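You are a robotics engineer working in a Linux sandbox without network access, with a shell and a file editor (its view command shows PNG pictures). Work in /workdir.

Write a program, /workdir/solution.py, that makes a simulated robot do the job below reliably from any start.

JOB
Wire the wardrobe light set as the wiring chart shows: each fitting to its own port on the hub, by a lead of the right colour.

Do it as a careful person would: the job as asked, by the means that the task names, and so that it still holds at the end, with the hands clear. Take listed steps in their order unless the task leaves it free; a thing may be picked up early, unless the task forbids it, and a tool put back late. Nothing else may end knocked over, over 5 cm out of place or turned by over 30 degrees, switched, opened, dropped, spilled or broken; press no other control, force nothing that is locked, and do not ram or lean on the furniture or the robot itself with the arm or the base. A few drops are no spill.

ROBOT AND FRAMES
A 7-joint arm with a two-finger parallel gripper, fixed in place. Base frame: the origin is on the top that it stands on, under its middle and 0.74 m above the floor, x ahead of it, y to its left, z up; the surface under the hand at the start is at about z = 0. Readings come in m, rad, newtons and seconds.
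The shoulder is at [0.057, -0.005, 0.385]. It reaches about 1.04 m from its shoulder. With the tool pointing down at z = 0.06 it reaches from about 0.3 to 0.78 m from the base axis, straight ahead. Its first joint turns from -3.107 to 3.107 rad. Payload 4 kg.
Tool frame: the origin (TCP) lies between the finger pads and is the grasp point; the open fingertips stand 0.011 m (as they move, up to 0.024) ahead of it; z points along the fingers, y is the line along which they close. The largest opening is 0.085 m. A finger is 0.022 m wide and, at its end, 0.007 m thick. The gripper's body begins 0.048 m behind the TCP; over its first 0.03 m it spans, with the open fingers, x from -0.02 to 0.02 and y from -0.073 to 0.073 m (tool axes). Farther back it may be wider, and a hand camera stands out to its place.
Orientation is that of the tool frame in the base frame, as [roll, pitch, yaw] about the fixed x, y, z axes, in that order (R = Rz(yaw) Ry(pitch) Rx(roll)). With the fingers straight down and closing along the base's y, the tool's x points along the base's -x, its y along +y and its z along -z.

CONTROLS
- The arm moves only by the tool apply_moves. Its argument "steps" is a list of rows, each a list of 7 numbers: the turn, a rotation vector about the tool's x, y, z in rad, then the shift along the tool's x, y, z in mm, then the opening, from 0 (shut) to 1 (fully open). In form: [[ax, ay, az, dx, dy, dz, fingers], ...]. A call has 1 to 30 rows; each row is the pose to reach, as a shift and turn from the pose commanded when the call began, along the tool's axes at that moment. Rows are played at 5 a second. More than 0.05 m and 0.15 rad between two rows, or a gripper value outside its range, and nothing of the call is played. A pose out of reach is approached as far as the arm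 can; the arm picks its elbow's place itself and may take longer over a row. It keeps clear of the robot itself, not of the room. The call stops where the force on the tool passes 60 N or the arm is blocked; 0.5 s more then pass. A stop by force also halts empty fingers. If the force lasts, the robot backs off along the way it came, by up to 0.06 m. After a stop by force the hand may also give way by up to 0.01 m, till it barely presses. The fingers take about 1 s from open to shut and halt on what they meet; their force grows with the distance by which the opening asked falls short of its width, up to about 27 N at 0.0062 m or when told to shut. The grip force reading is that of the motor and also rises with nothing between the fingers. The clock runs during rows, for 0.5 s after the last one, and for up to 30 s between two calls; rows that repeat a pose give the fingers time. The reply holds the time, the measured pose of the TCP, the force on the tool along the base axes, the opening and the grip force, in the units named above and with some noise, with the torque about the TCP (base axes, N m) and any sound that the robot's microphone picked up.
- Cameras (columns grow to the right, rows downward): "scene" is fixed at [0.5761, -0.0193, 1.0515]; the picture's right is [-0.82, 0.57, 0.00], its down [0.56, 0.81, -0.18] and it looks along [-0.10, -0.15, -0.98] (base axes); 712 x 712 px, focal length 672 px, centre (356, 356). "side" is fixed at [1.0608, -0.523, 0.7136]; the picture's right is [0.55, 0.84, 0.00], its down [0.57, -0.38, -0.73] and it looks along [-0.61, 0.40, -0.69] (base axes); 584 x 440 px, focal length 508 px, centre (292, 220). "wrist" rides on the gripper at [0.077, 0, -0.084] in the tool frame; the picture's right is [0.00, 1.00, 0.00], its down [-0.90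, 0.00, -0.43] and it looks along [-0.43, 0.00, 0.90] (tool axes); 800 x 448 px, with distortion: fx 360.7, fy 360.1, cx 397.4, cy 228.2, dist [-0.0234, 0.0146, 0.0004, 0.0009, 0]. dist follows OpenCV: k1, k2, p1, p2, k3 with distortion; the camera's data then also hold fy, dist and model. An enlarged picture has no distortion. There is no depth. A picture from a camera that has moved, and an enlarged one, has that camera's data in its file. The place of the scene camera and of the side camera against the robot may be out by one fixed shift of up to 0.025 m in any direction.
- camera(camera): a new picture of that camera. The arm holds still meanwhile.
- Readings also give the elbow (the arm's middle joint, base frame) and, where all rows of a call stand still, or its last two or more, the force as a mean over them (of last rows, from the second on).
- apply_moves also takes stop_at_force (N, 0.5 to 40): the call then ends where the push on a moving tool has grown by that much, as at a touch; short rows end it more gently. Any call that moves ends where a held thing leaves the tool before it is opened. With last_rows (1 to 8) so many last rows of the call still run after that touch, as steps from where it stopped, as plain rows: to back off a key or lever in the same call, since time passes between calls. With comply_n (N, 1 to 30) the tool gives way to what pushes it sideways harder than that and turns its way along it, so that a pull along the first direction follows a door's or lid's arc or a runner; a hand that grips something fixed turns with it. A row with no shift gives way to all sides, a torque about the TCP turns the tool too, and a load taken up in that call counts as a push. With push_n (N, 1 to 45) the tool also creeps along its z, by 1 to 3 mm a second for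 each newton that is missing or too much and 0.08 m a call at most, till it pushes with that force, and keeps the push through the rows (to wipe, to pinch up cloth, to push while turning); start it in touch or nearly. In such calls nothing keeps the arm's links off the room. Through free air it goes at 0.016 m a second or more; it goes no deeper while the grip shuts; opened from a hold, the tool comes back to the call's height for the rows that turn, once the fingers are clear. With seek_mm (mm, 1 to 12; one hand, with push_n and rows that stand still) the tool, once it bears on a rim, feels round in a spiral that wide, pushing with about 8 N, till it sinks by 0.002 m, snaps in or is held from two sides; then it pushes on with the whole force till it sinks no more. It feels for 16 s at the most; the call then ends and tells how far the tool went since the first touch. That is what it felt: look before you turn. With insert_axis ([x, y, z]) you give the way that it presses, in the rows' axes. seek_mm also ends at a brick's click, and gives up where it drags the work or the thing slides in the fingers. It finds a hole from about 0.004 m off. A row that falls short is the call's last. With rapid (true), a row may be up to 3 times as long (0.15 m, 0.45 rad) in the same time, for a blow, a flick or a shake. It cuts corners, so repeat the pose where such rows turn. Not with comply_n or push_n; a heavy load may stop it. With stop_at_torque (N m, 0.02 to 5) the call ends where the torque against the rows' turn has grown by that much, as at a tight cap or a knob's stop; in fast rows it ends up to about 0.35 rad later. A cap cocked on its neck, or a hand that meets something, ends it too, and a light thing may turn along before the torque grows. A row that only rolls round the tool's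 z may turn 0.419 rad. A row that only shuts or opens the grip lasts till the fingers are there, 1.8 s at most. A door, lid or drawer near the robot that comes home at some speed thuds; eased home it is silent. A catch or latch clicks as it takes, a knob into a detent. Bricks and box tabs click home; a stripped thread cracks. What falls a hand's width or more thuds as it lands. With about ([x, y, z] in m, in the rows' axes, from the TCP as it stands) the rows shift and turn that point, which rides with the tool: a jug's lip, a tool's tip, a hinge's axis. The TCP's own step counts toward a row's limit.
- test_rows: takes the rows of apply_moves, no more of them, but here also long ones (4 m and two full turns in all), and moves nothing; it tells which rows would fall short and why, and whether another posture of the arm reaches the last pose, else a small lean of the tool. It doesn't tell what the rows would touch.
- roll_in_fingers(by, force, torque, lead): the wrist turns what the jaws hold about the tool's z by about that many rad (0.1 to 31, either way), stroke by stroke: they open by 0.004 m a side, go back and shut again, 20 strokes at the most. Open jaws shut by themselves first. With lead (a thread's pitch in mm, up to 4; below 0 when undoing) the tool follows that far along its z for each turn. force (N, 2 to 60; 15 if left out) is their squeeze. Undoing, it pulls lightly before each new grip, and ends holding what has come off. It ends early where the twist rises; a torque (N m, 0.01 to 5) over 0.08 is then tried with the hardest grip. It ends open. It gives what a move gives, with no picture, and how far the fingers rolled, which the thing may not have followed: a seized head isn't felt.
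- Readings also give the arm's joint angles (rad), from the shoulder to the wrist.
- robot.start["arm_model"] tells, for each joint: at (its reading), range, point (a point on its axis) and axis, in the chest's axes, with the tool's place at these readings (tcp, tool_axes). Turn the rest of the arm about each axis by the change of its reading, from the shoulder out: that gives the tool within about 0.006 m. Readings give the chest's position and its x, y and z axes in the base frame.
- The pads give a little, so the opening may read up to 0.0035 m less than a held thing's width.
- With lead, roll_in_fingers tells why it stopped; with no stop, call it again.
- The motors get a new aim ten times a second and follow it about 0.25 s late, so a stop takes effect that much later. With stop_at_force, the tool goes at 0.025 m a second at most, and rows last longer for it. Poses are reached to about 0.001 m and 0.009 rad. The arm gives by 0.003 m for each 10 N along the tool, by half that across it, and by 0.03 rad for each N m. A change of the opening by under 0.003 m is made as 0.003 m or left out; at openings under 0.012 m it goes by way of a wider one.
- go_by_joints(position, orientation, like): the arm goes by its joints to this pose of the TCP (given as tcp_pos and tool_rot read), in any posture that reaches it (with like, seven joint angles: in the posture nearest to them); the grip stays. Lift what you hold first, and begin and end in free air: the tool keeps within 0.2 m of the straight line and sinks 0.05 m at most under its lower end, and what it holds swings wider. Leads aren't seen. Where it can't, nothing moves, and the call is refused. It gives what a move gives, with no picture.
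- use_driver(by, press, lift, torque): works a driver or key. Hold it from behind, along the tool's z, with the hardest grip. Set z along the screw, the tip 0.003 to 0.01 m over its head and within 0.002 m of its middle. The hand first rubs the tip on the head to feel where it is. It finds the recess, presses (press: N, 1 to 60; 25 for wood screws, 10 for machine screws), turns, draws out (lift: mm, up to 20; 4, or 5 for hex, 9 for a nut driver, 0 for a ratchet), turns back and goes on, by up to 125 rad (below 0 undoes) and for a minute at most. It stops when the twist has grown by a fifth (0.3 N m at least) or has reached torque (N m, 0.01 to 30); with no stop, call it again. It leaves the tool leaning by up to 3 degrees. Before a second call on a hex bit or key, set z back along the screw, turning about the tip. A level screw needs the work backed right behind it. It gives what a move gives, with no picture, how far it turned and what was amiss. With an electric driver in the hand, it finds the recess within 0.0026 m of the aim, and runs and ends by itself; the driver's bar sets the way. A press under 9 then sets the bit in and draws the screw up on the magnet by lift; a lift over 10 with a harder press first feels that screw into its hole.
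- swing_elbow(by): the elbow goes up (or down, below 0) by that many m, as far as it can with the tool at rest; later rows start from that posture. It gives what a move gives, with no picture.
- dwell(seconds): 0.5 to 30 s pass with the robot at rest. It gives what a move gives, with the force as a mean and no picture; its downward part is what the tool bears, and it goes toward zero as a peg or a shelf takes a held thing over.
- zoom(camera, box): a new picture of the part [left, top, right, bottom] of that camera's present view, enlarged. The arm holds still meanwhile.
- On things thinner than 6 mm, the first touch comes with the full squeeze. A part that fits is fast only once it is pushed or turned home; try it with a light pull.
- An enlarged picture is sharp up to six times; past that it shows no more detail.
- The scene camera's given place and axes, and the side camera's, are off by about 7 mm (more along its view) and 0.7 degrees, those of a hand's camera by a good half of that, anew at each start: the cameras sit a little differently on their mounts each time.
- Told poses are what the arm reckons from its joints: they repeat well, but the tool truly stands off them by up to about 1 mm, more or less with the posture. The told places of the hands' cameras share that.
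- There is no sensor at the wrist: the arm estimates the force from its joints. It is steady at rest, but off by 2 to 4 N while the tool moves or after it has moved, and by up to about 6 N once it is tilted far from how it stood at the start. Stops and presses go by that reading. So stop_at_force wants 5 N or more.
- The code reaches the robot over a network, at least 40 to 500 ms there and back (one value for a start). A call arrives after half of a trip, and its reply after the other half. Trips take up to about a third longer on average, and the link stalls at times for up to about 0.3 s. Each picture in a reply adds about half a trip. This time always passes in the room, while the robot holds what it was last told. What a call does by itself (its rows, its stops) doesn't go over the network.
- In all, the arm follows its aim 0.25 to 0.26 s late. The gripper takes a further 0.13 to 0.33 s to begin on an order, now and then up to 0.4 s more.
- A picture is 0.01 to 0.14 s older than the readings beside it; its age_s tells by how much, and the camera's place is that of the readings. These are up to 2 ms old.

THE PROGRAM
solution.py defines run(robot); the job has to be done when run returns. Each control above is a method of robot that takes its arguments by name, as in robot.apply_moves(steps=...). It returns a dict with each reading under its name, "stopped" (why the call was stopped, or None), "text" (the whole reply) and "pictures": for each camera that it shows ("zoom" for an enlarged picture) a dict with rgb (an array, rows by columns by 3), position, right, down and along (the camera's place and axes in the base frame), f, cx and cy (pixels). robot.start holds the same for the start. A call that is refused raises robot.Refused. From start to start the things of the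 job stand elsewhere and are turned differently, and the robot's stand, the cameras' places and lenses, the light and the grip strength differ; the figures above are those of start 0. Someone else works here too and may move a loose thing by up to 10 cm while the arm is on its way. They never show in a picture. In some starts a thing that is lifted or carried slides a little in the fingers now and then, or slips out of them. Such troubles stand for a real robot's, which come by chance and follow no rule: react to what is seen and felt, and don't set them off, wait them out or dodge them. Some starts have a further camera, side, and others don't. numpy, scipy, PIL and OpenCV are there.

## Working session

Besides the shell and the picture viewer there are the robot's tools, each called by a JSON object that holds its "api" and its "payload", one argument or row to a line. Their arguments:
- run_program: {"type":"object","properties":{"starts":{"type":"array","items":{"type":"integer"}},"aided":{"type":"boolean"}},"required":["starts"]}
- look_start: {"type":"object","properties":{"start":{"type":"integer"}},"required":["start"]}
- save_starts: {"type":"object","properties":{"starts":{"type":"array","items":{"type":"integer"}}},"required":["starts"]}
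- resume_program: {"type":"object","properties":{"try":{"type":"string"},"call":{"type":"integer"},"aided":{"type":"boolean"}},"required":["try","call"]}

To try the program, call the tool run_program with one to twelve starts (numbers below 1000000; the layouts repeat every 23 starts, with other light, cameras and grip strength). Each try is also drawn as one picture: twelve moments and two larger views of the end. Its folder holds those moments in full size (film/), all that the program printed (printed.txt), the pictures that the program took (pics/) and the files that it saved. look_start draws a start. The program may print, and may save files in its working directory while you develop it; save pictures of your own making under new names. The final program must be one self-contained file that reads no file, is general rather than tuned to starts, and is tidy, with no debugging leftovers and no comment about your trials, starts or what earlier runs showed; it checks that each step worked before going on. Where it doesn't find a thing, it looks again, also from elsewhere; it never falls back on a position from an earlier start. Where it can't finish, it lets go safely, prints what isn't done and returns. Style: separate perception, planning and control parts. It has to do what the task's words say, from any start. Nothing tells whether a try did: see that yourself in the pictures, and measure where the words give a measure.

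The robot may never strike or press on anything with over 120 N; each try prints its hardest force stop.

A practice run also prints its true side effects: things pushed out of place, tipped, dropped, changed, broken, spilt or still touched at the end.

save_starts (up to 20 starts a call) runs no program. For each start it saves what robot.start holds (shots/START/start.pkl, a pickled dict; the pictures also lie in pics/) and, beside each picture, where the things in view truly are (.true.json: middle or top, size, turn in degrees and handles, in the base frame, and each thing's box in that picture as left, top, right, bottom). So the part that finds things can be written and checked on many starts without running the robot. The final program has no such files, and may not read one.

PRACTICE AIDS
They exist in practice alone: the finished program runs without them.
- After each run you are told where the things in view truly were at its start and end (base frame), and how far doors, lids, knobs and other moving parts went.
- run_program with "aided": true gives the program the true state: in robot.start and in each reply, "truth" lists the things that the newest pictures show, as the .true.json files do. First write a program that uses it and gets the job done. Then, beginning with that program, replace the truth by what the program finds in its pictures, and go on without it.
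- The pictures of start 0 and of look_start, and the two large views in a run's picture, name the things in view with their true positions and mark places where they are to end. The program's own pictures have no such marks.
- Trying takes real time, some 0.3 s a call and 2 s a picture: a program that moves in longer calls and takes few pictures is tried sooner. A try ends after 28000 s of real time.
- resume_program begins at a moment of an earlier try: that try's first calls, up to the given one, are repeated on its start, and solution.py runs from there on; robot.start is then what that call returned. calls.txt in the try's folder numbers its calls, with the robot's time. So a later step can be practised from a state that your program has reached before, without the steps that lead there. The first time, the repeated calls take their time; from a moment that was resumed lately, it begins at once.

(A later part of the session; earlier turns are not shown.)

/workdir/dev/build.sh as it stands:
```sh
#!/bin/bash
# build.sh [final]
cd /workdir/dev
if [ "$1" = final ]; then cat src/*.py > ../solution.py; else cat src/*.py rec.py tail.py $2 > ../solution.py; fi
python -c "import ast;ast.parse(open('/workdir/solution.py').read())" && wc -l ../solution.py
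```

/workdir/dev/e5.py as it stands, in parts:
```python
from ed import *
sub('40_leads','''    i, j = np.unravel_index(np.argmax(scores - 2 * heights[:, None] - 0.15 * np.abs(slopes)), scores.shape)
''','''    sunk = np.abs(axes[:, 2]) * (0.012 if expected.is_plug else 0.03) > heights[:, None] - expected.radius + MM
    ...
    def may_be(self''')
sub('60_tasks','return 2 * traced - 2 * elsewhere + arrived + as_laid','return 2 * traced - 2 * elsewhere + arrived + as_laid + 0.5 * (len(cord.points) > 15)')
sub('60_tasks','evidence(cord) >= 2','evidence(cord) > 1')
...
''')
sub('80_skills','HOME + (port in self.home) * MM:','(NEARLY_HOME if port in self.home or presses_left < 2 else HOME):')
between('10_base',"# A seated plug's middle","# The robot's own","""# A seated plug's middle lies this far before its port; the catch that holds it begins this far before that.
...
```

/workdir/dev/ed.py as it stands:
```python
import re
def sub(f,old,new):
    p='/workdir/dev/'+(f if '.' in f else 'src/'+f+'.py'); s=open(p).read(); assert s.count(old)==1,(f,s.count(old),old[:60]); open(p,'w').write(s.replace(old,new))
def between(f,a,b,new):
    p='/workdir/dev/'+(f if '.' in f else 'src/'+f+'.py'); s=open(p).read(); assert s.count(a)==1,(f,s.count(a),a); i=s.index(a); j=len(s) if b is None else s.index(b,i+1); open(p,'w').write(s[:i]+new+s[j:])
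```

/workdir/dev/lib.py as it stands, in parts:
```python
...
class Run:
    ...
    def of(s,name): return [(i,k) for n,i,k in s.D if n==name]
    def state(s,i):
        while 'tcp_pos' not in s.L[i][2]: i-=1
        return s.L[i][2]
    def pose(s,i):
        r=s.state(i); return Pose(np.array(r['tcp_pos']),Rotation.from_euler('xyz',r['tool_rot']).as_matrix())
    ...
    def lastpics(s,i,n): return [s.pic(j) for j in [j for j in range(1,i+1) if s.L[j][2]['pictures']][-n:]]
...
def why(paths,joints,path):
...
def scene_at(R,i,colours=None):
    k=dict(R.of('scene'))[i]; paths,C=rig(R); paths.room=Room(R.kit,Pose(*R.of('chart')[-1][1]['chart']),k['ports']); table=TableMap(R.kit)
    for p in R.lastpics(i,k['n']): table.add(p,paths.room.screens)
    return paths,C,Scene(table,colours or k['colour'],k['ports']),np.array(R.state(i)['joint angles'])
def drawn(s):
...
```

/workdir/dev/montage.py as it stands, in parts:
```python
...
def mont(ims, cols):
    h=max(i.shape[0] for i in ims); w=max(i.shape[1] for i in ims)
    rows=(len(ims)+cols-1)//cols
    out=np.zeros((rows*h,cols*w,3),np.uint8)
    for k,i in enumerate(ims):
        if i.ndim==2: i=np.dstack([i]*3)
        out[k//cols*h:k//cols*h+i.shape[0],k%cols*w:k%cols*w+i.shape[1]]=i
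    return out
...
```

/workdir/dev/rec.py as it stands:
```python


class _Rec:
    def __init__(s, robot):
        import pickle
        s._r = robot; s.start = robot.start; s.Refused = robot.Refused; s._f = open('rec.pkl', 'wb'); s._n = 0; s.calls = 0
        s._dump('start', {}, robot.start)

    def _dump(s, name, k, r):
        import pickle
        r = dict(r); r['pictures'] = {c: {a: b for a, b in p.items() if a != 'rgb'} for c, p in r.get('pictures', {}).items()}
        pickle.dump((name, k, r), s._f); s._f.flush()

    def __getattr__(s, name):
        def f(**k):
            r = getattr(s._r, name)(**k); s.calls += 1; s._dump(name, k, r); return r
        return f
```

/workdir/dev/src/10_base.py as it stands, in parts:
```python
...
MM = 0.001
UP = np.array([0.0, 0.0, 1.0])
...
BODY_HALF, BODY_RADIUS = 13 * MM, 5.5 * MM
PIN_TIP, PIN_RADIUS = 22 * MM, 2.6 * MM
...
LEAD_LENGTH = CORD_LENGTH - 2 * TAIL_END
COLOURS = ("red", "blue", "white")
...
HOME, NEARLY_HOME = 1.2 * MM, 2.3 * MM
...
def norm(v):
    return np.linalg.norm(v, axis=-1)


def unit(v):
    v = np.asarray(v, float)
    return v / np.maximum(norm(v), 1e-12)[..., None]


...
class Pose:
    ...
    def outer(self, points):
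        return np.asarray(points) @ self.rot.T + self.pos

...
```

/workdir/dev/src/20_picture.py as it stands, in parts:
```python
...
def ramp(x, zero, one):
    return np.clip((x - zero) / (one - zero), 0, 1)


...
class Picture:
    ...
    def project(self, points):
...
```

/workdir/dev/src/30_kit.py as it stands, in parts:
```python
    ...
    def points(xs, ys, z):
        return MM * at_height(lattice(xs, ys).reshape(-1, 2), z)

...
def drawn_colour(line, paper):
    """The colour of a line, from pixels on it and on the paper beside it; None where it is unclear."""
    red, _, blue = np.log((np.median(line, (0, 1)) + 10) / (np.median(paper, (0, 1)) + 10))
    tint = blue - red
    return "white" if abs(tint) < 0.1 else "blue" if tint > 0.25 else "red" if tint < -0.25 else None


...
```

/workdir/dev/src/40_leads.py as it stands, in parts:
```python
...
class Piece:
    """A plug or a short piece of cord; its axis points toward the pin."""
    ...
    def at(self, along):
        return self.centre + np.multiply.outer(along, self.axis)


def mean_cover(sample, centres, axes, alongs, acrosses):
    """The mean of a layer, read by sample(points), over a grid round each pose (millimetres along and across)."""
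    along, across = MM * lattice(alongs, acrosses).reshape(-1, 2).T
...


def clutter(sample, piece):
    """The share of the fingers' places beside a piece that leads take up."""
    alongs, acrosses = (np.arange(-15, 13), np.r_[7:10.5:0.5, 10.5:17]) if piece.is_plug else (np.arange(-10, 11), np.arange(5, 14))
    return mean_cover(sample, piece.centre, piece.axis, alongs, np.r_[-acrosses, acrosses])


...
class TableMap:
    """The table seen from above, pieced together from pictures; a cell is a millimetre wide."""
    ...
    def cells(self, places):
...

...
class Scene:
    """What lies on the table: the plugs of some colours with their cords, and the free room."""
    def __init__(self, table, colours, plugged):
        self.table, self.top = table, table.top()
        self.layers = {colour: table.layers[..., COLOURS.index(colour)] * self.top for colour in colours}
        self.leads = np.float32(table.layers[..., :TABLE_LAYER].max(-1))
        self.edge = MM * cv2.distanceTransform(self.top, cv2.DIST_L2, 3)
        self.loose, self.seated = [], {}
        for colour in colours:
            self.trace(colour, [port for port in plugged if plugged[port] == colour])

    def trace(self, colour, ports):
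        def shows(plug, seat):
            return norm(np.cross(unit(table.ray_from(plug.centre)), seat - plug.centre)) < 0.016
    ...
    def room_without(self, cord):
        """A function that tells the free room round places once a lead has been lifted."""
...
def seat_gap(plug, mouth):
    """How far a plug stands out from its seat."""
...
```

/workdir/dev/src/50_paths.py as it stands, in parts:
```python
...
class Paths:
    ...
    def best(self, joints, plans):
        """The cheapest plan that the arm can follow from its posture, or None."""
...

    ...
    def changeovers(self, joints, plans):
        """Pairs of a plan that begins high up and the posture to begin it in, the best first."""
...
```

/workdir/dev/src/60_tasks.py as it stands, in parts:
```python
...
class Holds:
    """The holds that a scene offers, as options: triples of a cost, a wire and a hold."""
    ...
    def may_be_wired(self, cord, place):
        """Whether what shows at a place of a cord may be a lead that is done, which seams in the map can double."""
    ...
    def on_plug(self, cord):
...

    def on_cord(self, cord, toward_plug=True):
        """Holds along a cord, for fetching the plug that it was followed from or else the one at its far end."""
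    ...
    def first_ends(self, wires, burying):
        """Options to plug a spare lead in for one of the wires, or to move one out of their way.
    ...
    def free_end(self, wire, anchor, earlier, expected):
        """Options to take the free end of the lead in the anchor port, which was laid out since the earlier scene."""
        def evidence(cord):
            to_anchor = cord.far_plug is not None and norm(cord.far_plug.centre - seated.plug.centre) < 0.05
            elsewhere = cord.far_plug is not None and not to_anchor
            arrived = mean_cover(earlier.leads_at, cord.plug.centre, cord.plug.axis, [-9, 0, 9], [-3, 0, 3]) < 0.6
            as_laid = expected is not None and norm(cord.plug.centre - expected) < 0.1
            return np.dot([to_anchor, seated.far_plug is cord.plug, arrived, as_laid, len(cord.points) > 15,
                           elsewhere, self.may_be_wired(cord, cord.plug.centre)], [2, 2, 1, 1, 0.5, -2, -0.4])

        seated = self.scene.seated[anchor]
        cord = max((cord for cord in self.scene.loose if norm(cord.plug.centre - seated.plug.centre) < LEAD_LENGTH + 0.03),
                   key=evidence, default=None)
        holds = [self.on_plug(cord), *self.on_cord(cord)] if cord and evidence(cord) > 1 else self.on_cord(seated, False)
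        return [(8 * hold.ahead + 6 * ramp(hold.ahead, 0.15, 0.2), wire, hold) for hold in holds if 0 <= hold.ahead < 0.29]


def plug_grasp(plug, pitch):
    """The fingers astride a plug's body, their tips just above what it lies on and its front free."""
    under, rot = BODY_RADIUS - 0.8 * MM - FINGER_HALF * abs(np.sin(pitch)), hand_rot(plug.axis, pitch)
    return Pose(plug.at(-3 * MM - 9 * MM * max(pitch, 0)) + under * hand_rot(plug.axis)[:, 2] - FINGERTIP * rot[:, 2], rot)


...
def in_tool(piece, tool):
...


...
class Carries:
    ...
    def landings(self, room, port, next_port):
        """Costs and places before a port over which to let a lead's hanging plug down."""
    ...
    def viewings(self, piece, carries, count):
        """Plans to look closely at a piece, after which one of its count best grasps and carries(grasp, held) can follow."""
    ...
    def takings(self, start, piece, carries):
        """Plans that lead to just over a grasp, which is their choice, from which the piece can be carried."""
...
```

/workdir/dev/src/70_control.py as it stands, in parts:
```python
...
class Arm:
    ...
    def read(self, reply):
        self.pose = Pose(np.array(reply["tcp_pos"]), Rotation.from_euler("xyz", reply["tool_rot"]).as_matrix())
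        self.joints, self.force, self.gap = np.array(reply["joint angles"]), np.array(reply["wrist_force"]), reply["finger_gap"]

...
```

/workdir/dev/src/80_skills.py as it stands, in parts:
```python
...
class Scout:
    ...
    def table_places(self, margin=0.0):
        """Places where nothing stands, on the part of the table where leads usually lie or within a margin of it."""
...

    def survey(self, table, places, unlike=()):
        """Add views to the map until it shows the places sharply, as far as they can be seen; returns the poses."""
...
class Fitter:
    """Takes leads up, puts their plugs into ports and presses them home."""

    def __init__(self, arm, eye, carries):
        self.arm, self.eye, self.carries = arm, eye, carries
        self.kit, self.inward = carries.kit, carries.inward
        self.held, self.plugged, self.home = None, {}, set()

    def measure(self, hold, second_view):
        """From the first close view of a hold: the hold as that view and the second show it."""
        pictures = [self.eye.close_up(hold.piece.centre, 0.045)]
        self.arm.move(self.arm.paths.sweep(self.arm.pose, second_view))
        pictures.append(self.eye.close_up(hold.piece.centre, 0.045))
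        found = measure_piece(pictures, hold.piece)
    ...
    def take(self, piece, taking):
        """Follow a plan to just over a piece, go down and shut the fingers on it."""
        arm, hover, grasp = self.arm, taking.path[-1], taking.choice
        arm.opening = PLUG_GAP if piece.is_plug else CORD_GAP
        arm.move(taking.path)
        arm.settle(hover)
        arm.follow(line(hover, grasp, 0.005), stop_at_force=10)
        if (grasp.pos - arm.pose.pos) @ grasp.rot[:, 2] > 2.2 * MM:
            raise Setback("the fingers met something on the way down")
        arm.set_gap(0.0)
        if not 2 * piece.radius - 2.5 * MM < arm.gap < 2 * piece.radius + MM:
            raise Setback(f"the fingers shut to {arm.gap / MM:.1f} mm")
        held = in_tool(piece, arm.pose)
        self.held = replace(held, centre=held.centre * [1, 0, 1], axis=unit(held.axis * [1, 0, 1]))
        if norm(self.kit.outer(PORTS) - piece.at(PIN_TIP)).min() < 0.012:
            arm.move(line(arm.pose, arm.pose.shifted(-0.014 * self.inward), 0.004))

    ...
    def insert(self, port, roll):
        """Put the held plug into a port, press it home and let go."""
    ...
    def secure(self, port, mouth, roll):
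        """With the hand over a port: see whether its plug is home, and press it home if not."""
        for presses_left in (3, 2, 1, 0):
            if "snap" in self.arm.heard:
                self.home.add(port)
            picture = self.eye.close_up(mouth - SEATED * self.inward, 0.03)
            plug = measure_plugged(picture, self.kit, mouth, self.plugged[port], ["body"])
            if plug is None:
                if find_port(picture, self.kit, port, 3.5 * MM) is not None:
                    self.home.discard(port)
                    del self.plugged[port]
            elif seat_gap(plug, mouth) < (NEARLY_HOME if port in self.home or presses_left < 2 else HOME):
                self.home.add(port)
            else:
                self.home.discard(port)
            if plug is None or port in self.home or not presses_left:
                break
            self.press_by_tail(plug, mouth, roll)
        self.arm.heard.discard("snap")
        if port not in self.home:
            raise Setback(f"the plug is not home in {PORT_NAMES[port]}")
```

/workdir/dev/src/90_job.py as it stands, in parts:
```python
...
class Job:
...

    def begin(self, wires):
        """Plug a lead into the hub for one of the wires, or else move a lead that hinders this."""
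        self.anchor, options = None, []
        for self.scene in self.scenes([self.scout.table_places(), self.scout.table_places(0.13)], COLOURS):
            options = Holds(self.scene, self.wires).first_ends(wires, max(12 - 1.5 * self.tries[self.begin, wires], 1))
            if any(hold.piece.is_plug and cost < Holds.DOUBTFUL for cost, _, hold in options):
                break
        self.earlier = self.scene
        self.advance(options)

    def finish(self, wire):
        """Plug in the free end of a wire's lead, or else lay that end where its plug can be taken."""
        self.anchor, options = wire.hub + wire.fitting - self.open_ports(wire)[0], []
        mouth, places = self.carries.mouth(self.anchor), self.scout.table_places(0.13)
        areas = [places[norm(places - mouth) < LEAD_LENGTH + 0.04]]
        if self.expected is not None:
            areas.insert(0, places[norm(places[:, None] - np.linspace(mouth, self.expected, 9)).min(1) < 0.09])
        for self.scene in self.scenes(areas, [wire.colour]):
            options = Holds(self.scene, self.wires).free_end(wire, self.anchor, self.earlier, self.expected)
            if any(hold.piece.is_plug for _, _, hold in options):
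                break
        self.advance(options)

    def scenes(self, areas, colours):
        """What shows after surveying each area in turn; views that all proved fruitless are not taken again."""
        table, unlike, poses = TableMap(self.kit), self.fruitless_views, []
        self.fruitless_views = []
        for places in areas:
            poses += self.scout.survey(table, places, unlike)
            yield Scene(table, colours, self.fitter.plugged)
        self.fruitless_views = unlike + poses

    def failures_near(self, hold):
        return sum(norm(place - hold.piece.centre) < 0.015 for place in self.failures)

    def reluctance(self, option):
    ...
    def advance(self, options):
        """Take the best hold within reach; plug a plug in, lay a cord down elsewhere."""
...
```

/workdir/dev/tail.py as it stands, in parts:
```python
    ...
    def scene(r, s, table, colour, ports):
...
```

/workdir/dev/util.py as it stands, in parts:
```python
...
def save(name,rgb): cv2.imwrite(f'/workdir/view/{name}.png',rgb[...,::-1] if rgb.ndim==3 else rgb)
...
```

```bash
cd /workdir/dev; cat > t15.py <<'E'
import sys,glob,os,re,numpy as np
np.set_printoptions(precision=2,suppress=True,linewidth=150)
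rows=[]
num=lambda s:[float(x) for x in re.findall(r'-?\d+\.\d*',s)]
for n,d in enumerate(sorted(sum((glob.glob('/workdir/runs/'+a+'*') for a in sys.argv[1:]),[]))):
    L=open(d+'/log.txt').read().split('\n'); first=None; k0=len(rows)
    for k,l in enumerate(L):
        if '] calib' in l: cal=num(l.split('calib')[1])
        if '] piece' in l and 'True [' in l: p=num(l.split('True')[1])
        if '] took' in l: first=None; fresh=True
        if '] line_up' in l and 'hole' in l: fit=len(l.split('line_up ')[1].split(' roll')[0])>2; hole=num(l.split('hole')[1])
        if '] held' in l and 'None' not in l:
            v=num(l.split('held')[1]); first=first or v[:4]; now=v[4:]
        if 'gap []' in l and fresh and 'None' not in l:
            g=num(l.split('gap')[1]); w=num(L[k-1].split('wiggle')[1]); fresh=False
            if g[0]<5.8: rows.append([w[2],w[5],p[2]*1e3-5.5,fit,hole[2],now[3],now[3]-first[3],np.hypot(*p[:2])-.5,g[0],w[0],now[1],1])
    A=np.array(rows[k0:]); print(d[-9:],'kit z %.1f'%(cal[2]*1e3),'wz hub %.1f fit %.1f'%(A[A[:,3]==0,0].mean(),A[A[:,3]==1,0].mean()),'h %.1f+-%.1f'%(A[:,2].mean(),A[:,2].std()),'gap %.1f'%A[:,8].mean(),'wx %.1f y %.1f'%(A[:,9].mean(),A[:,10].mean()))
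A=np.array(rows); print('wz Fz h fit hole pitch dpitch r gap wx y'); print(A.mean(0)); print(A.std(0))
for cols in ([2,3,4,5,6,7,11],[2,3,5,11]):
  c=np.linalg.lstsq(A[:,cols],A[:,:2],rcond=None)[0]; print(c.T,(A[:,:2]-A[:,cols]@c).std(0))
print(np.polyfit(A[:,10],A[:,9],1))
E
python t15.py 014 015 016
```

```text
14_start1 kit z 0.3 wz hub 0.7 fit 0.4 h 0.9+-0.6 gap 3.4 wx -0.1 y -0.2
14_start3 kit z 0.2 wz hub 0.5 fit 0.7 h 0.0+-0.7 gap 3.0 wx -0.0 y -0.5
14_start5 kit z 0.1 wz hub 0.4 fit 0.4 h -0.3+-0.4 gap 3.7 wx -0.2 y -0.3
5_start10 kit z -0.3 wz hub 0.9 fit 0.9 h -0.1+-0.7 gap 3.2 wx 0.1 y 0.7
5_start11 kit z 0.3 wz hub 0.8 fit 0.8 h 0.2+-0.5 gap 3.8 wx -0.2 y -0.1
5_start14 kit z -0.1 wz hub 0.9 fit 0.2 h -0.4+-0.4 gap 4.0 wx -0.0 y 0.3
5_start15 kit z -0.1 wz hub 0.3 fit 0.3 h 0.8+-1.2 gap 3.2 wx -0.1 y 0.5
5_start16 kit z 0.2 wz hub 0.2 fit 0.0 h 0.9+-0.7 gap 3.7 wx -0.1 y -0.5
5_start17 kit z 0.2 wz hub 0.8 fit 0.2 h 0.0+-0.4 gap 3.6 wx -0.0 y -0.7
15_start2 kit z 0.2 wz hub 1.0 fit 0.9 h 0.5+-0.6 gap 3.4 wx -0.1 y 0.1
15_start4 kit z -0.1 wz hub 0.5 fit 0.6 h 0.9+-0.5 gap 3.4 wx 0.0 y 1.0
15_start6 kit z -0.2 wz hub 0.7 fit 0.5 h 0.5+-0.7 gap 3.4 wx -0.0 y 0.0
15_start7 kit z 0.0 wz hub 0.7 fit 0.6 h 0.5+-0.5 gap 3.1 wx -0.1 y -0.4
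15_start8 kit z -0.2 wz hub 0.4 fit 0.3 h -0.0+-0.3 gap 3.3 wx -0.1 y 0.4
15_start9 kit z 0.2 wz hub 0.7 fit 0.5 h 0.5+-0.5 gap 3.5 wx -0.1 y 0.4
6_start12 kit z 0.1 wz hub 0.9 fit 0.4 h 0.3+-0.5 gap 3.5 wx 0.0 y 0.5
6_start13 kit z 0.1 wz hub 0.3 fit 0.4 h -0.2+-0.6 gap 3.7 wx 0.1 y -0.3
6_start18 kit z -0.4 wz hub 0.8 fit 1.1 h 1.1+-0.7 gap 3.3 wx 0.1 y 0.5
6_start19 kit z 0.2 wz hub 0.6 fit 0.9 h -0.1+-0.5 gap 3.9 wx -0.1 y -0.1
6_start20 kit z 0.1 wz hub 0.8 fit 0.6 h 0.2+-0.4 gap 3.7 wx 0.1 y 0.7
6_start21 kit z 0.4 wz hub 0.5 fit 0.6 h 0.4+-0.7 gap 3.5 wx -0.0 y -0.9
6_start22 kit z -0.1 wz hub 0.7 fit 0.6 h 0.2+-0.6 gap 3.9 wx 0.0 y 0.3
6_start23 kit z 0.1 wz hub 0.2 fit 0.5 h 0.3+-0.4 gap 3.5 wx -0.0 y -0.6
6_start25 kit z -0.1 wz hub 0.9 fit 0.5 h 0.3+-0.4 gap 3.5 wx 0.2 y -0.9
6_start29 kit z 0.1 wz hub 0.7 fit 0.5 h 0.4+-0.4 gap 3.3 wx -0.1 y -0.5
6_start33 kit z 0.2 wz hub 0.7 fit 0.8 h 0.4+-0.5 gap 3.4 wx 0.1 y -0.5
6_start38 kit z 0.7 wz hub 0.3 fit 0.3 h 1.2+-1.0 gap 3.9 wx 0.1 y -0.3
wz Fz h fit hole pitch dpitch r gap wx y
[ 0.57  2.07  0.33  0.49 -0.01  0.03  0.02 -0.03  3.52 -0.03 -0.07  1.  ]
[0.43 1.9  0.71 0.5  0.32 0.1  0.02 0.13 0.9  0.26 0.56 0.  ]
[[ 0.13 -0.11 -0.16 -1.28  0.27  0.27  0.62]
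 [ 0.36 -0.12  0.01  5.54 -7.29 -0.98  1.99]] [0.4  1.81]
[[ 0.11 -0.1  -1.28  0.62]
 [ 0.41 -0.1   4.49  1.86]] [0.4  1.81]
[-0.07 -0.03]
```

```bash
cd /workdir/dev; cat > t16.py <<'E'
from lib import *
for name,i in (('016_start18',223),('016_start25',333),('016_start13',392),('016_start22',379)):
    R=Run(name); p=R.pose(i); aim=R.pose(i-1).outer(MM*np.array(R.L[i][1]['steps'][-1][3:6]))
    print(name,R.L[i][2]['stopped'],(p.pos-aim)*1e3,'tip',p.outer(MM*np.array([[11,0,23.7],[-11,0,23.7]]))[:,2]*1e3,R.L[i][2]['wrist_force'],R.L[i-1][2]['wrist_force'])
R=Run('016_start38'); i=[i for i,k in R.of('scene')][0]; paths,C,s,j=scene_at(R,i)
g=R.of('piece')[0][1]['got']; piece=Piece(*g); cord=min(s.loose,key=lambda c:norm(c.plug.centre-piece.centre)); room=s.room_without(cord)
held=in_tool(piece,R.pose(48)); held=replace(held, centre=held.centre * [1, 0, 1], axis=unit(held.axis * [1, 0, 1])); j=np.array(R.state(48)['joint angles']); print(j)
for port,nx in ((3,7),(4,11)):
  car=partial(C.loose_carries,port=port,landings=C.landings(room,port,nx))
  for p in car(R.pose(48),held)[:6]: print(port,round(p.cost,1),why(paths,j,p.path+p.onward))
  j0=np.array(R.state(41)['joint angles']); b=paths.best(j0,C.takings(R.pose(41),piece,car))
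  if b: print('planned',b.cost,why(paths,j0,b.path+b.onward),len(b.onward))
  V=C.viewings(piece,car,4); print([(round(x.cost,1),q) for x,q in paths.changeovers(j0,V)][:3])
E
python t16.py; awk -F'[][ ]' '$2>=30 && $2<=100' ../runs/016_start38/log.txt | cut -c1-200
```

```text
016_start18 None [ 0.163 -0.384  2.3  ] tip [1.756 1.844] [-0.1, -0.6, 3.8] [1.1, -2.5, -2.9]
016_start25 None [ 1.536 -0.332  4.215] tip [9.142 3.72 ] [-1.4, -2.8, 5.4] [0.2, -0.6, 0.2]
016_start13 None [-1.117  0.554  2.33 ] tip [2.856 2.548] [-2.0, -0.4, 6.9] [-0.4, 0.8, 2.1]
016_start22 None [0.612 1.917 4.345] tip [6.361 8.207] [-1.5, 1.2, 4.8] [-0.1, 0.0, -0.2]
[-0.49   0.951 -0.351  2.346 -1.587 -0.337 -1.162]
3 4.1 row 12/89 ['margin'] q=[-1.67 -0.11 -1.27  1.65 -3.17 -1.64  0.55] pos=[ 0.305 -0.071  0.48 ]
3 4.1 row 12/44 ['margin'] q=[-1.67 -0.11 -1.27  1.65 -3.17 -1.64  0.55] pos=[ 0.305 -0.071  0.48 ]
3 4.7 row 12/86 ['margin'] q=[-1.67 -0.11 -1.27  1.65 -3.17 -1.64  0.55] pos=[ 0.305 -0.071  0.48 ]
3 4.7 row 12/46 ['margin'] q=[-1.67 -0.11 -1.27  1.65 -3.17 -1.64  0.55] pos=[ 0.305 -0.071  0.48 ]
3 6.3 row 12/47 ['margin'] q=[-1.67 -0.11 -1.27  1.65 -3.17 -1.64  0.55] pos=[ 0.305 -0.071  0.48 ]
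3 6.3 row 12/89 ['margin'] q=[-1.67 -0.11 -1.27  1.65 -3.17 -1.64  0.55] pos=[ 0.305 -0.071  0.48 ]
planned 11.228923475626058 ok [0.045 0.007 0.004 0.382] 48
[(np.float64(11.9), array([-1.152,  0.604, -1.677,  1.612,  0.548,  1.726,  2.758])), (np.float64(11.9), array([-1.106,  0.733, -1.813,  1.613,  0.642,  1.82 ,  2.604])), (np.float64(11.9), array([-1.152,  0.604, -1.677,  1.612,  0.548,  1.726,  2.758]))]
4 5.4 row 12/45 ['margin'] q=[-1.67 -0.11 -1.27  1.65 -3.17 -1.64  0.55] pos=[ 0.305 -0.071  0.48 ]
4 5.4 row 12/89 ['margin'] q=[-1.67 -0.11 -1.27  1.65 -3.17 -1.64  0.55] pos=[ 0.305 -0.071  0.48 ]
4 5.7 row 12/87 ['margin'] q=[-1.67 -0.11 -1.27  1.65 -3.17 -1.64  0.55] pos=[ 0.305 -0.071  0.48 ]
4 5.7 row 12/45 ['margin'] q=[-1.67 -0.11 -1.27  1.65 -3.17 -1.64  0.55] pos=[ 0.305 -0.071  0.48 ]
4 9.6 row 12/40 ['margin'] q=[-1.67 -0.11 -1.27  1.65 -3.17 -1.64  0.55] pos=[ 0.305 -0.071  0.48 ]
4 9.6 row 12/94 ['margin'] q=[-1.67 -0.11 -1.27  1.65 -3.17 -1.64  0.55] pos=[ 0.305 -0.071  0.48 ]
planned 10.017964035389811 ok [0.046 0.007 0.004 0.382] 46
[(np.float64(12.7), array([-1.138,  0.351, -1.335,  1.613, -2.809, -1.589, -0.074])), (np.float64(13.0), array([-1.138,  0.351, -1.335,  1.613, -2.809, -1.589, -0.074])), (np.float64(13.0), array([-1.106,  0.733, -1.813,  1.613,  0.642,  1.82 ,  2.604]))]
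[35 116s] scene 5 r-140,-33:368 r-183,-22:364 b272,4:364 b315,12:364 b-348,-14:364 b-392,-11:364 w160,-4:356 w204,1:356 w389,38:360 w430,55:360 w-330,77:364 w-292,95:364
[37 130s] posture True [-1.2   0.34 -1.39  1.64 -2.81 -1.57 -0.07]
[41 134s] piece white True [ 0.3059 -0.0712  0.0065] moved [ 1.4 -0.3  1. ] axis [ 0.9885  0.1497 -0.0194] clutter 0.00
[48 140s] took pitch 0.12 gap 0.0109 [-3.3  0.  19.6] z 0.0264 [-0.2  0.5  1. ] cost 10.0
[48 140s] begin SETBACK the arm has no way on from here
[71 196s] scene 5 r-141,-33:364 r-184,-23:368 b-395,-11:364 b314,13:364x3.0 b-350,-13:364 b271,5:364x3.0 w431,55:360 w-332,77:364 w232,-1:356 w394,-13:356 w-291,97:364 w390,38:360
[76 206s] piece white True [ 0.3082 -0.1409  0.0065] moved [1.2 0.9 1. ] axis [ 0.7034  0.7104 -0.0237] clutter 0.00
[83 212s] took pitch 0.00 gap 0.0109 [-2.7 -0.  19.3] z 0.0258 [-1.2  1.5  1.8] cost 8.2
[87 270s] held [-2.7 -0.  19.3] 0.000 -> [-2.7 -0.3 19.3] 0.012
[87 270s] line_up 2 roll 0.48 hole [-0.3  0.2  0.1]
[92 283s] wiggle None [ 0.1 -1.2  0.3] F [ -1.8 -13.8   4.3]
[93 284s] gap [] 4.5 [-0.001 -0.012]
[98 290s] press 0.0109 [-0.1, 0.1, -0.2] F[0, -14, 4] s0 | [-0.3, 0.7, -0.2] F[1, -18, 3] s0 | [-0.3, 1.6, -0.1] F[1, -22, 5] s0 | [-0.3, 5.3, -0.3] F[1, -20, 6] s1 | [-0.3, 5.4, -0.3] F[0, -2, 2] s1
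```

```bash
cd /workdir/dev; cat > t16.py <<'E'
from lib import *
ims=[]
for name,i in (('016_start25',327),('016_start13',386),('016_start22',373)):
    R=Run(name); g=Piece(*dict(R.of('piece'))[i]['got'])
    for p in R.lastpics(i,2):
        im=np.uint8(p.rgb).copy()
        for a in (-10,0,10):
            for s in (-7,0,7):
                u,v=p.project(g.at(a*MM)+s*MM*unit(np.cross(UP,g.axis))); cv2.circle(im,(int(u),int(v)),3,(255,255,0),-1)
        ims.append(cv2.resize(im,(500,280)))
save('m',mont(ims,2))
R=Run('016_start25')
for i in range(328,334): print(R.L[i][2]['joint angles'],R.pose(i).pos,len(R.L[i][1]['steps']),np.round(R.L[i][1]['steps'][-1],2))
print(R.L[333][2]['text'][:600])
E
python t16.py
```

```text
[0.267, 1.431, -0.476, 0.559, 0.569, 0.97, -0.239] [0.789 0.283 0.039] 5 [ -0.01  -0.25   0.04  23.74 -54.44 103.68   0.16]
[0.267, 1.431, -0.476, 0.559, 0.569, 0.97, -0.239] [0.789 0.282 0.039] 2 [-0.   -0.    0.    0.11  0.35 -0.3   0.16]
[0.269, 1.429, -0.473, 0.559, 0.567, 0.97, -0.25] [0.789 0.282 0.041] 2 [-0.   -0.    0.    0.29  0.09 -0.25  0.16]
[0.267, 1.435, -0.476, 0.552, 0.567, 0.974, -0.237] [0.789 0.282 0.04 ] 2 [ 0.   -0.   -0.01 -0.02  0.22  1.22  0.16]
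[0.267, 1.435, -0.476, 0.552, 0.567, 0.974, -0.237] [0.789 0.283 0.039] 2 [-0.   -0.    0.   -0.41 -0.03 -0.33  0.16]
[0.281, 1.471, -0.473, 0.489, 0.564, 0.993, -0.218] [0.794 0.283 0.029] 3 [-0.   -0.    0.   -0.34  0.11 14.59  0.16]
t: 744.0
tcp_pos: [0.794, 0.2832, 0.0294]
tool_rot: [3.136, -0.249, 0.32]
wrist_force: [-1.4, -2.8, 5.4]
moment: [0.04, -0.27, -0.1]
finger_gap: 0.0135
finger_force: 0.0
joint angles: [0.281, 1.471, -0.473, 0.489, 0.564, 0.993, -0.218]
elbow: [0.4642, 0.1101, 0.429]
joints allow a turn about the tool's z of: [2.967, -3.316]
chest position: [0.0, -0.0001, 0.3847]
chest axes: [[1.0, 0.0, 0.0001], [0.0, 1.0, 0.0], [-0.0001, 0.0, 1.0]]
```

View /workdir/view/m.png

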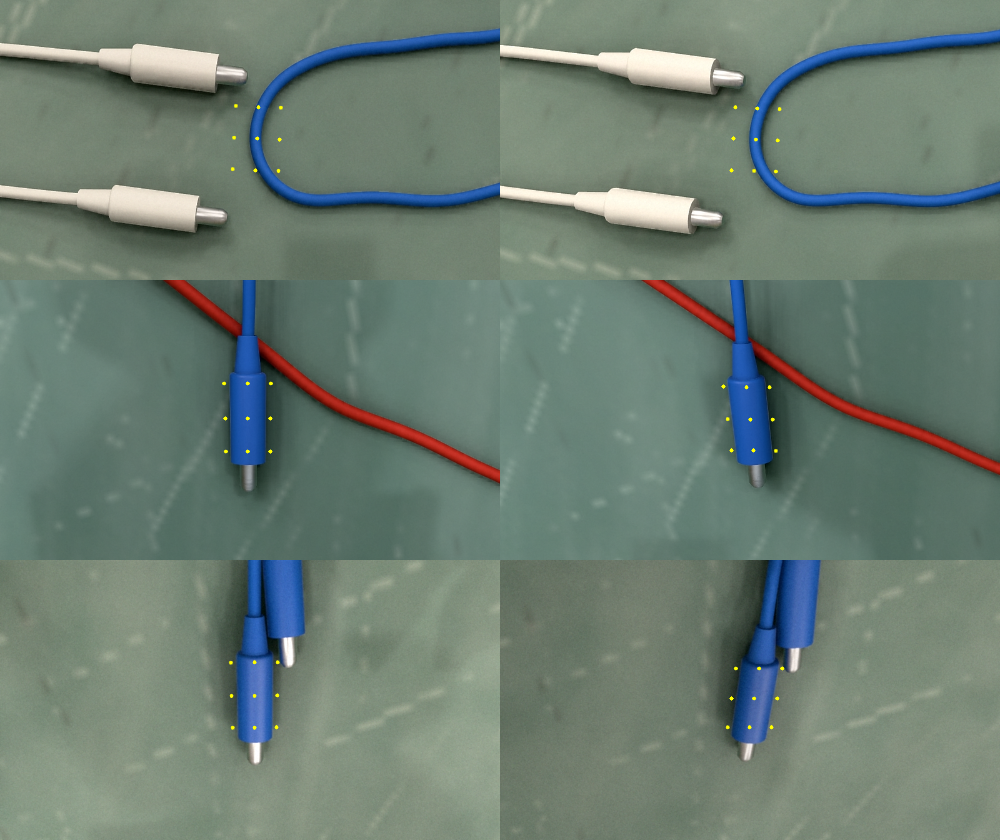

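```bash
cd /workdir/dev; cat > e8.py <<'E'
from ed import *
sub('30_kit','"white" if abs(tint) < 0.1 else "blue" if tint > 0.25 else "red" if tint < -0.25 else None','"white" if -0.1 < tint < 0.16 else "blue" if tint > 0.3 else "red" if tint < -0.3 else None')
sub('40_leads','''            self.trace(colour, [port for port in plugged if plugged[port] == colour])
''','''            self.trace(colour, [port for port in plugged if plugged[port] == colour])
        pins = [np.int32(table.cells(cord.plug.at([BODY_HALF, PIN_TIP]))) for cord in self.loose]
        cv2.polylines(self.leads, pins, False, 1.0, 6)
''')
sub('40_leads','''    alongs, acrosses = (np.arange(-15, 13), np.r_[7:10.5:0.5, 10.5:17]) if piece.is_plug else (np.arange(-10, 11), np.arange(5, 14))
    return mean_cover(sample, piece.centre, piece.axis, alongs, np.r_[-acrosses, acrosses])''','''    acrosses = np.r_[7:10.5:0.5, 10.5:17] if piece.is_plug else np.arange(6, 16)
    return mean_cover(sample, piece.centre, piece.axis, np.arange(-15, 14), np.r_[-acrosses, acrosses])''')
sub('80_skills','''        held = in_tool(piece, arm.pose)
        self.held = replace(held, centre=held.centre * [1, 0, 1], axis''','''        held = in_tool(piece, arm.pose)
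        self.held = replace(held, centre=held.centre * [1, 0, 1] + [0, 0, self.SAG], axis''')
sub('80_skills','''presses them home."""

''','''presses them home."""

    SAG = 0.6 * MM

''')
sub('80_skills','@ grasp.rot[:, 2] > 2.2 * MM:','@ grasp.rot[:, 2] > (2.2 if piece.is_plug else 3) * MM:')
sub('80_skills','''see whether its plug is home, and press it home if not."""''','''press its plug unless it is flush and has snapped or been pressed hard."""''')
sub('80_skills','''            elif seat_gap(plug, mouth) < (NEARLY_HOME if port in self.home or presses_left < 2 else HOME):''','''            elif seat_gap(plug, mouth) < (NEARLY_HOME if port in self.home else allowed_gap):''')
sub('80_skills','for presses_left in (3, 2, 1, 0):','for presses_left, allowed_gap in ((3, -np.inf), (2, HOME), (1, NEARLY_HOME), (0, NEARLY_HOME)):')
between('60_tasks','        def evidence(cord):','def plug_grasp','''        def evidence(cord):
            to_anchor = cord.far_plug is not None and norm(cord.far_plug.centre - seated.plug.centre) < 0.05
            arrived = mean_cover(earlier.leads_at, cord.plug.centre, cord.plug.axis, [-9, 0, 9], [-3, 0, 3]) < 0.6
            signs = [(2, to_anchor), (2, seated.far_plug is cord.plug), (-2, cord.far_plug and not to_anchor),
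                     (1, arrived), (1, expected is not None and norm(cord.plug.centre - expected) < 0.1),
                     (0.5, len(cord.points) > 15), (0.5, norm(cord.points[-1] - seated.plug.centre) < 0.12),
                     (-0.9, self.may_be_wired(cord, cord.plug.centre))]
            return sum(weight for weight, sign in signs if sign)

        seated = self.scene.seated[anchor]
        near = [cord for cord in self.scene.loose if norm(cord.plug.centre - seated.plug.centre) < LEAD_LENGTH + 0.03]
        belief, cord = max(((evidence(cord), cord) for cord in near), key=itemgetter(0), default=(0, None))
        holds = [self.on_plug(cord), *self.on_cord(cord)] if belief > 1 else self.on_cord(seated, toward_plug=False)
        return [(8 * hold.ahead + 6 * ramp(hold.ahead, 0.15, 0.2) + self.DOUBTFUL * (belief < 3), wire, hold)
                for hold in holds if 0 <= hold.ahead < 0.29]


''')
between('90_job','    def begin(self','    def failures_near','''    def begin(self, wires):
        """Plug a lead into the hub for one of the wires, or else move a lead that hinders this."""
        self.anchor, burying = None, max(12 - 1.5 * self.tries[self.begin, wires], 1)
        areas = [self.scout.table_places(), self.scout.table_places(0.13)]
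        options = self.search(areas, COLOURS, lambda holds: holds.first_ends(wires, burying))
        self.earlier = self.scene
        self.advance(options)

    def finish(self, wire):
        """Plug in the free end of a wire's lead, or else lay that end where its plug can be taken."""
        self.anchor = wire.hub if wire.hub in self.fitter.plugged else wire.fitting
        mouth, places = self.carries.mouth(self.anchor), self.scout.table_places(0.13)
        areas = [places[norm(places - mouth) < LEAD_LENGTH + 0.04]]
        if self.expected is not None:
            areas.insert(0, places[norm(places[:, None] - np.linspace(mouth, self.expected, 9)).min(1) < 0.09])
        self.advance(self.search(areas, [wire.colour], lambda holds: holds.free_end(wire, self.anchor, self.earlier, self.expected)))

    def search(self, areas, colours, options_in):
        """Survey one area after another until a plug to take shows for certain; returns the options then.

        Views that all proved fruitless are not taken again in the next search.
        """
        table, unlike, poses = TableMap(self.kit), self.fruitless_views, []
        self.fruitless_views = []
        for places in areas:
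            poses += self.scout.survey(table, places, unlike)
            self.scene = Scene(table, colours, self.fitter.plugged)
            options = options_in(Holds(self.scene, self.wires))
            if any(hold.piece.is_plug and cost < Holds.DOUBTFUL for cost, _, hold in options):
                break
        else:
            self.fruitless_views = unlike + poses
        return options

''')
E
python e8.py; ./build.sh; cat t_kit.py; ls ../shots | tr '\n' ' '
```

```text
2243 ../solution.py
from lib import *
K={}
for i in range(28):
    s=load(i);t=time.time();p=Picture(s['pictures']['scene']);k,sc=locate_kit([p]);t=time.time()-t;K[i]=(k.pos,k.rot)
    o=''
    for c in ('scene','wrist'):
        q=Picture(s['pictures'][c]);r,b,l=q.hues();m=(r<-.1)&(b<.1)&(l>4);o+=f' {c} {np.median(r[m]):.2f} {np.median(b[m]):.2f} {np.exp(np.median(l[m])):.0f}'
    print(i,k.pos[:2],'%.0f %.2f %.1fs'%(np.degrees(np.arctan2(k.rot[1,1],k.rot[0,1])),sc,t),o)
pickle.dump(K,open('kits.pkl','wb'))
0 1 10 11 12 13 14 15 16 17 18 19 2 20 21 22 23 24 25 26 27 3 4 5 6 7 8 9 
```

{"api": "save_starts", "payload": {
  "starts": [1000,1001,1002,1003,1004,1005,1006,1007,1008,1009,1010,1011,1012,1013,1014,1015,1016,1017,1018,1019]
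}}

```text
shots/1000: start.pkl, pics/000_scene.true.json, pics/000_wrist.true.json, pics/000_side.true.json
shots/1001: start.pkl, pics/000_scene.true.json, pics/000_wrist.true.json, pics/000_side.true.json
shots/1002: start.pkl, pics/000_scene.true.json, pics/000_wrist.true.json, pics/000_side.true.json
shots/1003: start.pkl, pics/000_scene.true.json, pics/000_wrist.true.json, pics/000_side.true.json
shots/1004: start.pkl, pics/000_scene.true.json, pics/000_wrist.true.json, pics/000_side.true.json
shots/1005: start.pkl, pics/000_scene.true.json, pics/000_wrist.true.json, pics/000_side.true.json
shots/1006: start.pkl, pics/000_scene.true.json, pics/000_wrist.true.json, pics/000_side.true.json
shots/1007: start.pkl, pics/000_scene.true.json, pics/000_wrist.true.json, pics/000_side.true.json
shots/1008: start.pkl, pics/000_scene.true.json, pics/000_wrist.true.json, pics/000_side.true.json
shots/1009: start.pkl, pics/000_scene.true.json, pics/000_wrist.true.json, pics/000_side.true.json
shots/1010: start.pkl, pics/000_scene.true.json, pics/000_wrist.true.json, pics/000_side.true.json
shots/1011: start.pkl, pics/000_scene.true.json, pics/000_wrist.true.json, pics/000_side.true.json
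shots/1012: start.pkl, pics/000_scene.true.json, pics/000_wrist.true.json, pics/000_side.true.json
shots/1013: start.pkl, pics/000_scene.true.json, pics/000_wrist.true.json, pics/000_side.true.json
shots/1014: start.pkl, pics/000_scene.true.json, pics/000_wrist.true.json, pics/000_side.true.json
shots/1015: start.pkl, pics/000_scene.true.json, pics/000_wrist.true.json, pics/000_side.true.json
shots/1016: start.pkl, pics/000_scene.true.json, pics/000_wrist.true.json, pics/000_side.true.json
shots/1017: start.pkl, pics/000_scene.true.json, pics/000_wrist.true.json, pics/000_side.true.json
shots/1018: start.pkl, pics/000_scene.true.json, pics/000_wrist.true.json, pics/000_side.true.json
shots/1019: start.pkl, pics/000_scene.true.json, pics/000_wrist.true.json, pics/000_side.true.json
```

{"api": "save_starts", "payload": {
  "starts": [1020,1021,1022,1023,1024,1025,1026,1027,1028,1029,1030,1031,1032,1033,1034,1035,1036,1037,1038,1039]
}}

```text
shots/1020: start.pkl, pics/000_scene.true.json, pics/000_wrist.true.json, pics/000_side.true.json
shots/1021: start.pkl, pics/000_scene.true.json, pics/000_wrist.true.json, pics/000_side.true.json
shots/1022: start.pkl, pics/000_scene.true.json, pics/000_wrist.true.json, pics/000_side.true.json
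shots/1023: start.pkl, pics/000_scene.true.json, pics/000_wrist.true.json, pics/000_side.true.json
shots/1024: start.pkl, pics/000_scene.true.json, pics/000_wrist.true.json, pics/000_side.true.json
shots/1025: start.pkl, pics/000_scene.true.json, pics/000_wrist.true.json, pics/000_side.true.json
shots/1026: start.pkl, pics/000_scene.true.json, pics/000_wrist.true.json, pics/000_side.true.json
shots/1027: start.pkl, pics/000_scene.true.json, pics/000_wrist.true.json, pics/000_side.true.json
shots/1028: start.pkl, pics/000_scene.true.json, pics/000_wrist.true.json, pics/000_side.true.json
shots/1029: start.pkl, pics/000_scene.true.json, pics/000_wrist.true.json, pics/000_side.true.json
shots/1030: start.pkl, pics/000_scene.true.json, pics/000_wrist.true.json, pics/000_side.true.json
shots/1031: start.pkl, pics/000_scene.true.json, pics/000_wrist.true.json, pics/000_side.true.json
shots/1032: start.pkl, pics/000_scene.true.json, pics/000_wrist.true.json, pics/000_side.true.json
shots/1033: start.pkl, pics/000_scene.true.json, pics/000_wrist.true.json, pics/000_side.true.json
shots/1034: start.pkl, pics/000_scene.true.json, pics/000_wrist.true.json, pics/000_side.true.json
shots/1035: start.pkl, pics/000_scene.true.json, pics/000_wrist.true.json, pics/000_side.true.json
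shots/1036: start.pkl, pics/000_scene.true.json, pics/000_wrist.true.json, pics/000_side.true.json
shots/1037: start.pkl, pics/000_scene.true.json, pics/000_wrist.true.json, pics/000_side.true.json
shots/1038: start.pkl, pics/000_scene.true.json, pics/000_wrist.true.json, pics/000_side.true.json
shots/1039: start.pkl, pics/000_scene.true.json, pics/000_wrist.true.json, pics/000_side.true.json
```

```bash
cd /workdir; ls; ls dev dev/src; wc -l dev/src/*; cat dev/build.sh; ls tries 2>/dev/null | tail -30
```

```text
dev
pics
runs
shots
solution.py
start0
view
dev:
ba.py
base.py
brief.sh
build.sh
charts.pkl
cloud.npy
e1.py
e2.py
e3.py
e4.py
e5.py
e6.py
e7.py
e8.py
ed.py
frame.npy
ikfit.py
kfit.py
kits.pkl
lib.py
limit.py
m2.py
maps.py
meas.py
meas2.py
mm.py
montage.py
ports.py
rec.py
src
src_v1
src_v2
stage1.py
stiff.py
survey.pkl
t10.py
t11.py
t12.py
t13.py
t14.py
t15.py
t16.py
t2.py
t3.py
t4.py
t5.py
t6.py
t7.py
t8.py
t9.py
t_kit.py
tail.py
truths.py
util.py

dev/src:
10_base.py
20_picture.py
30_kit.py
40_leads.py
50_paths.py
60_tasks.py
70_control.py
80_skills.py
90_job.py
   169 dev/src/10_base.py
    76 dev/src/20_picture.py
   211 dev/src/30_kit.py
   449 dev/src/40_leads.py
   242 dev/src/50_paths.py
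   372 dev/src/60_tasks.py
   140 dev/src/70_control.py
   301 dev/src/80_skills.py
   195 dev/src/90_job.py
  2155 total
#!/bin/bash
# build.sh [final]
cd /workdir/dev
if [ "$1" = final ]; then cat src/*.py > ../solution.py; else cat src/*.py rec.py tail.py $2 > ../solution.py; fi
python -c "import ast;ast.parse(open('/workdir/solution.py').read())" && wc -l ../solution.py
```

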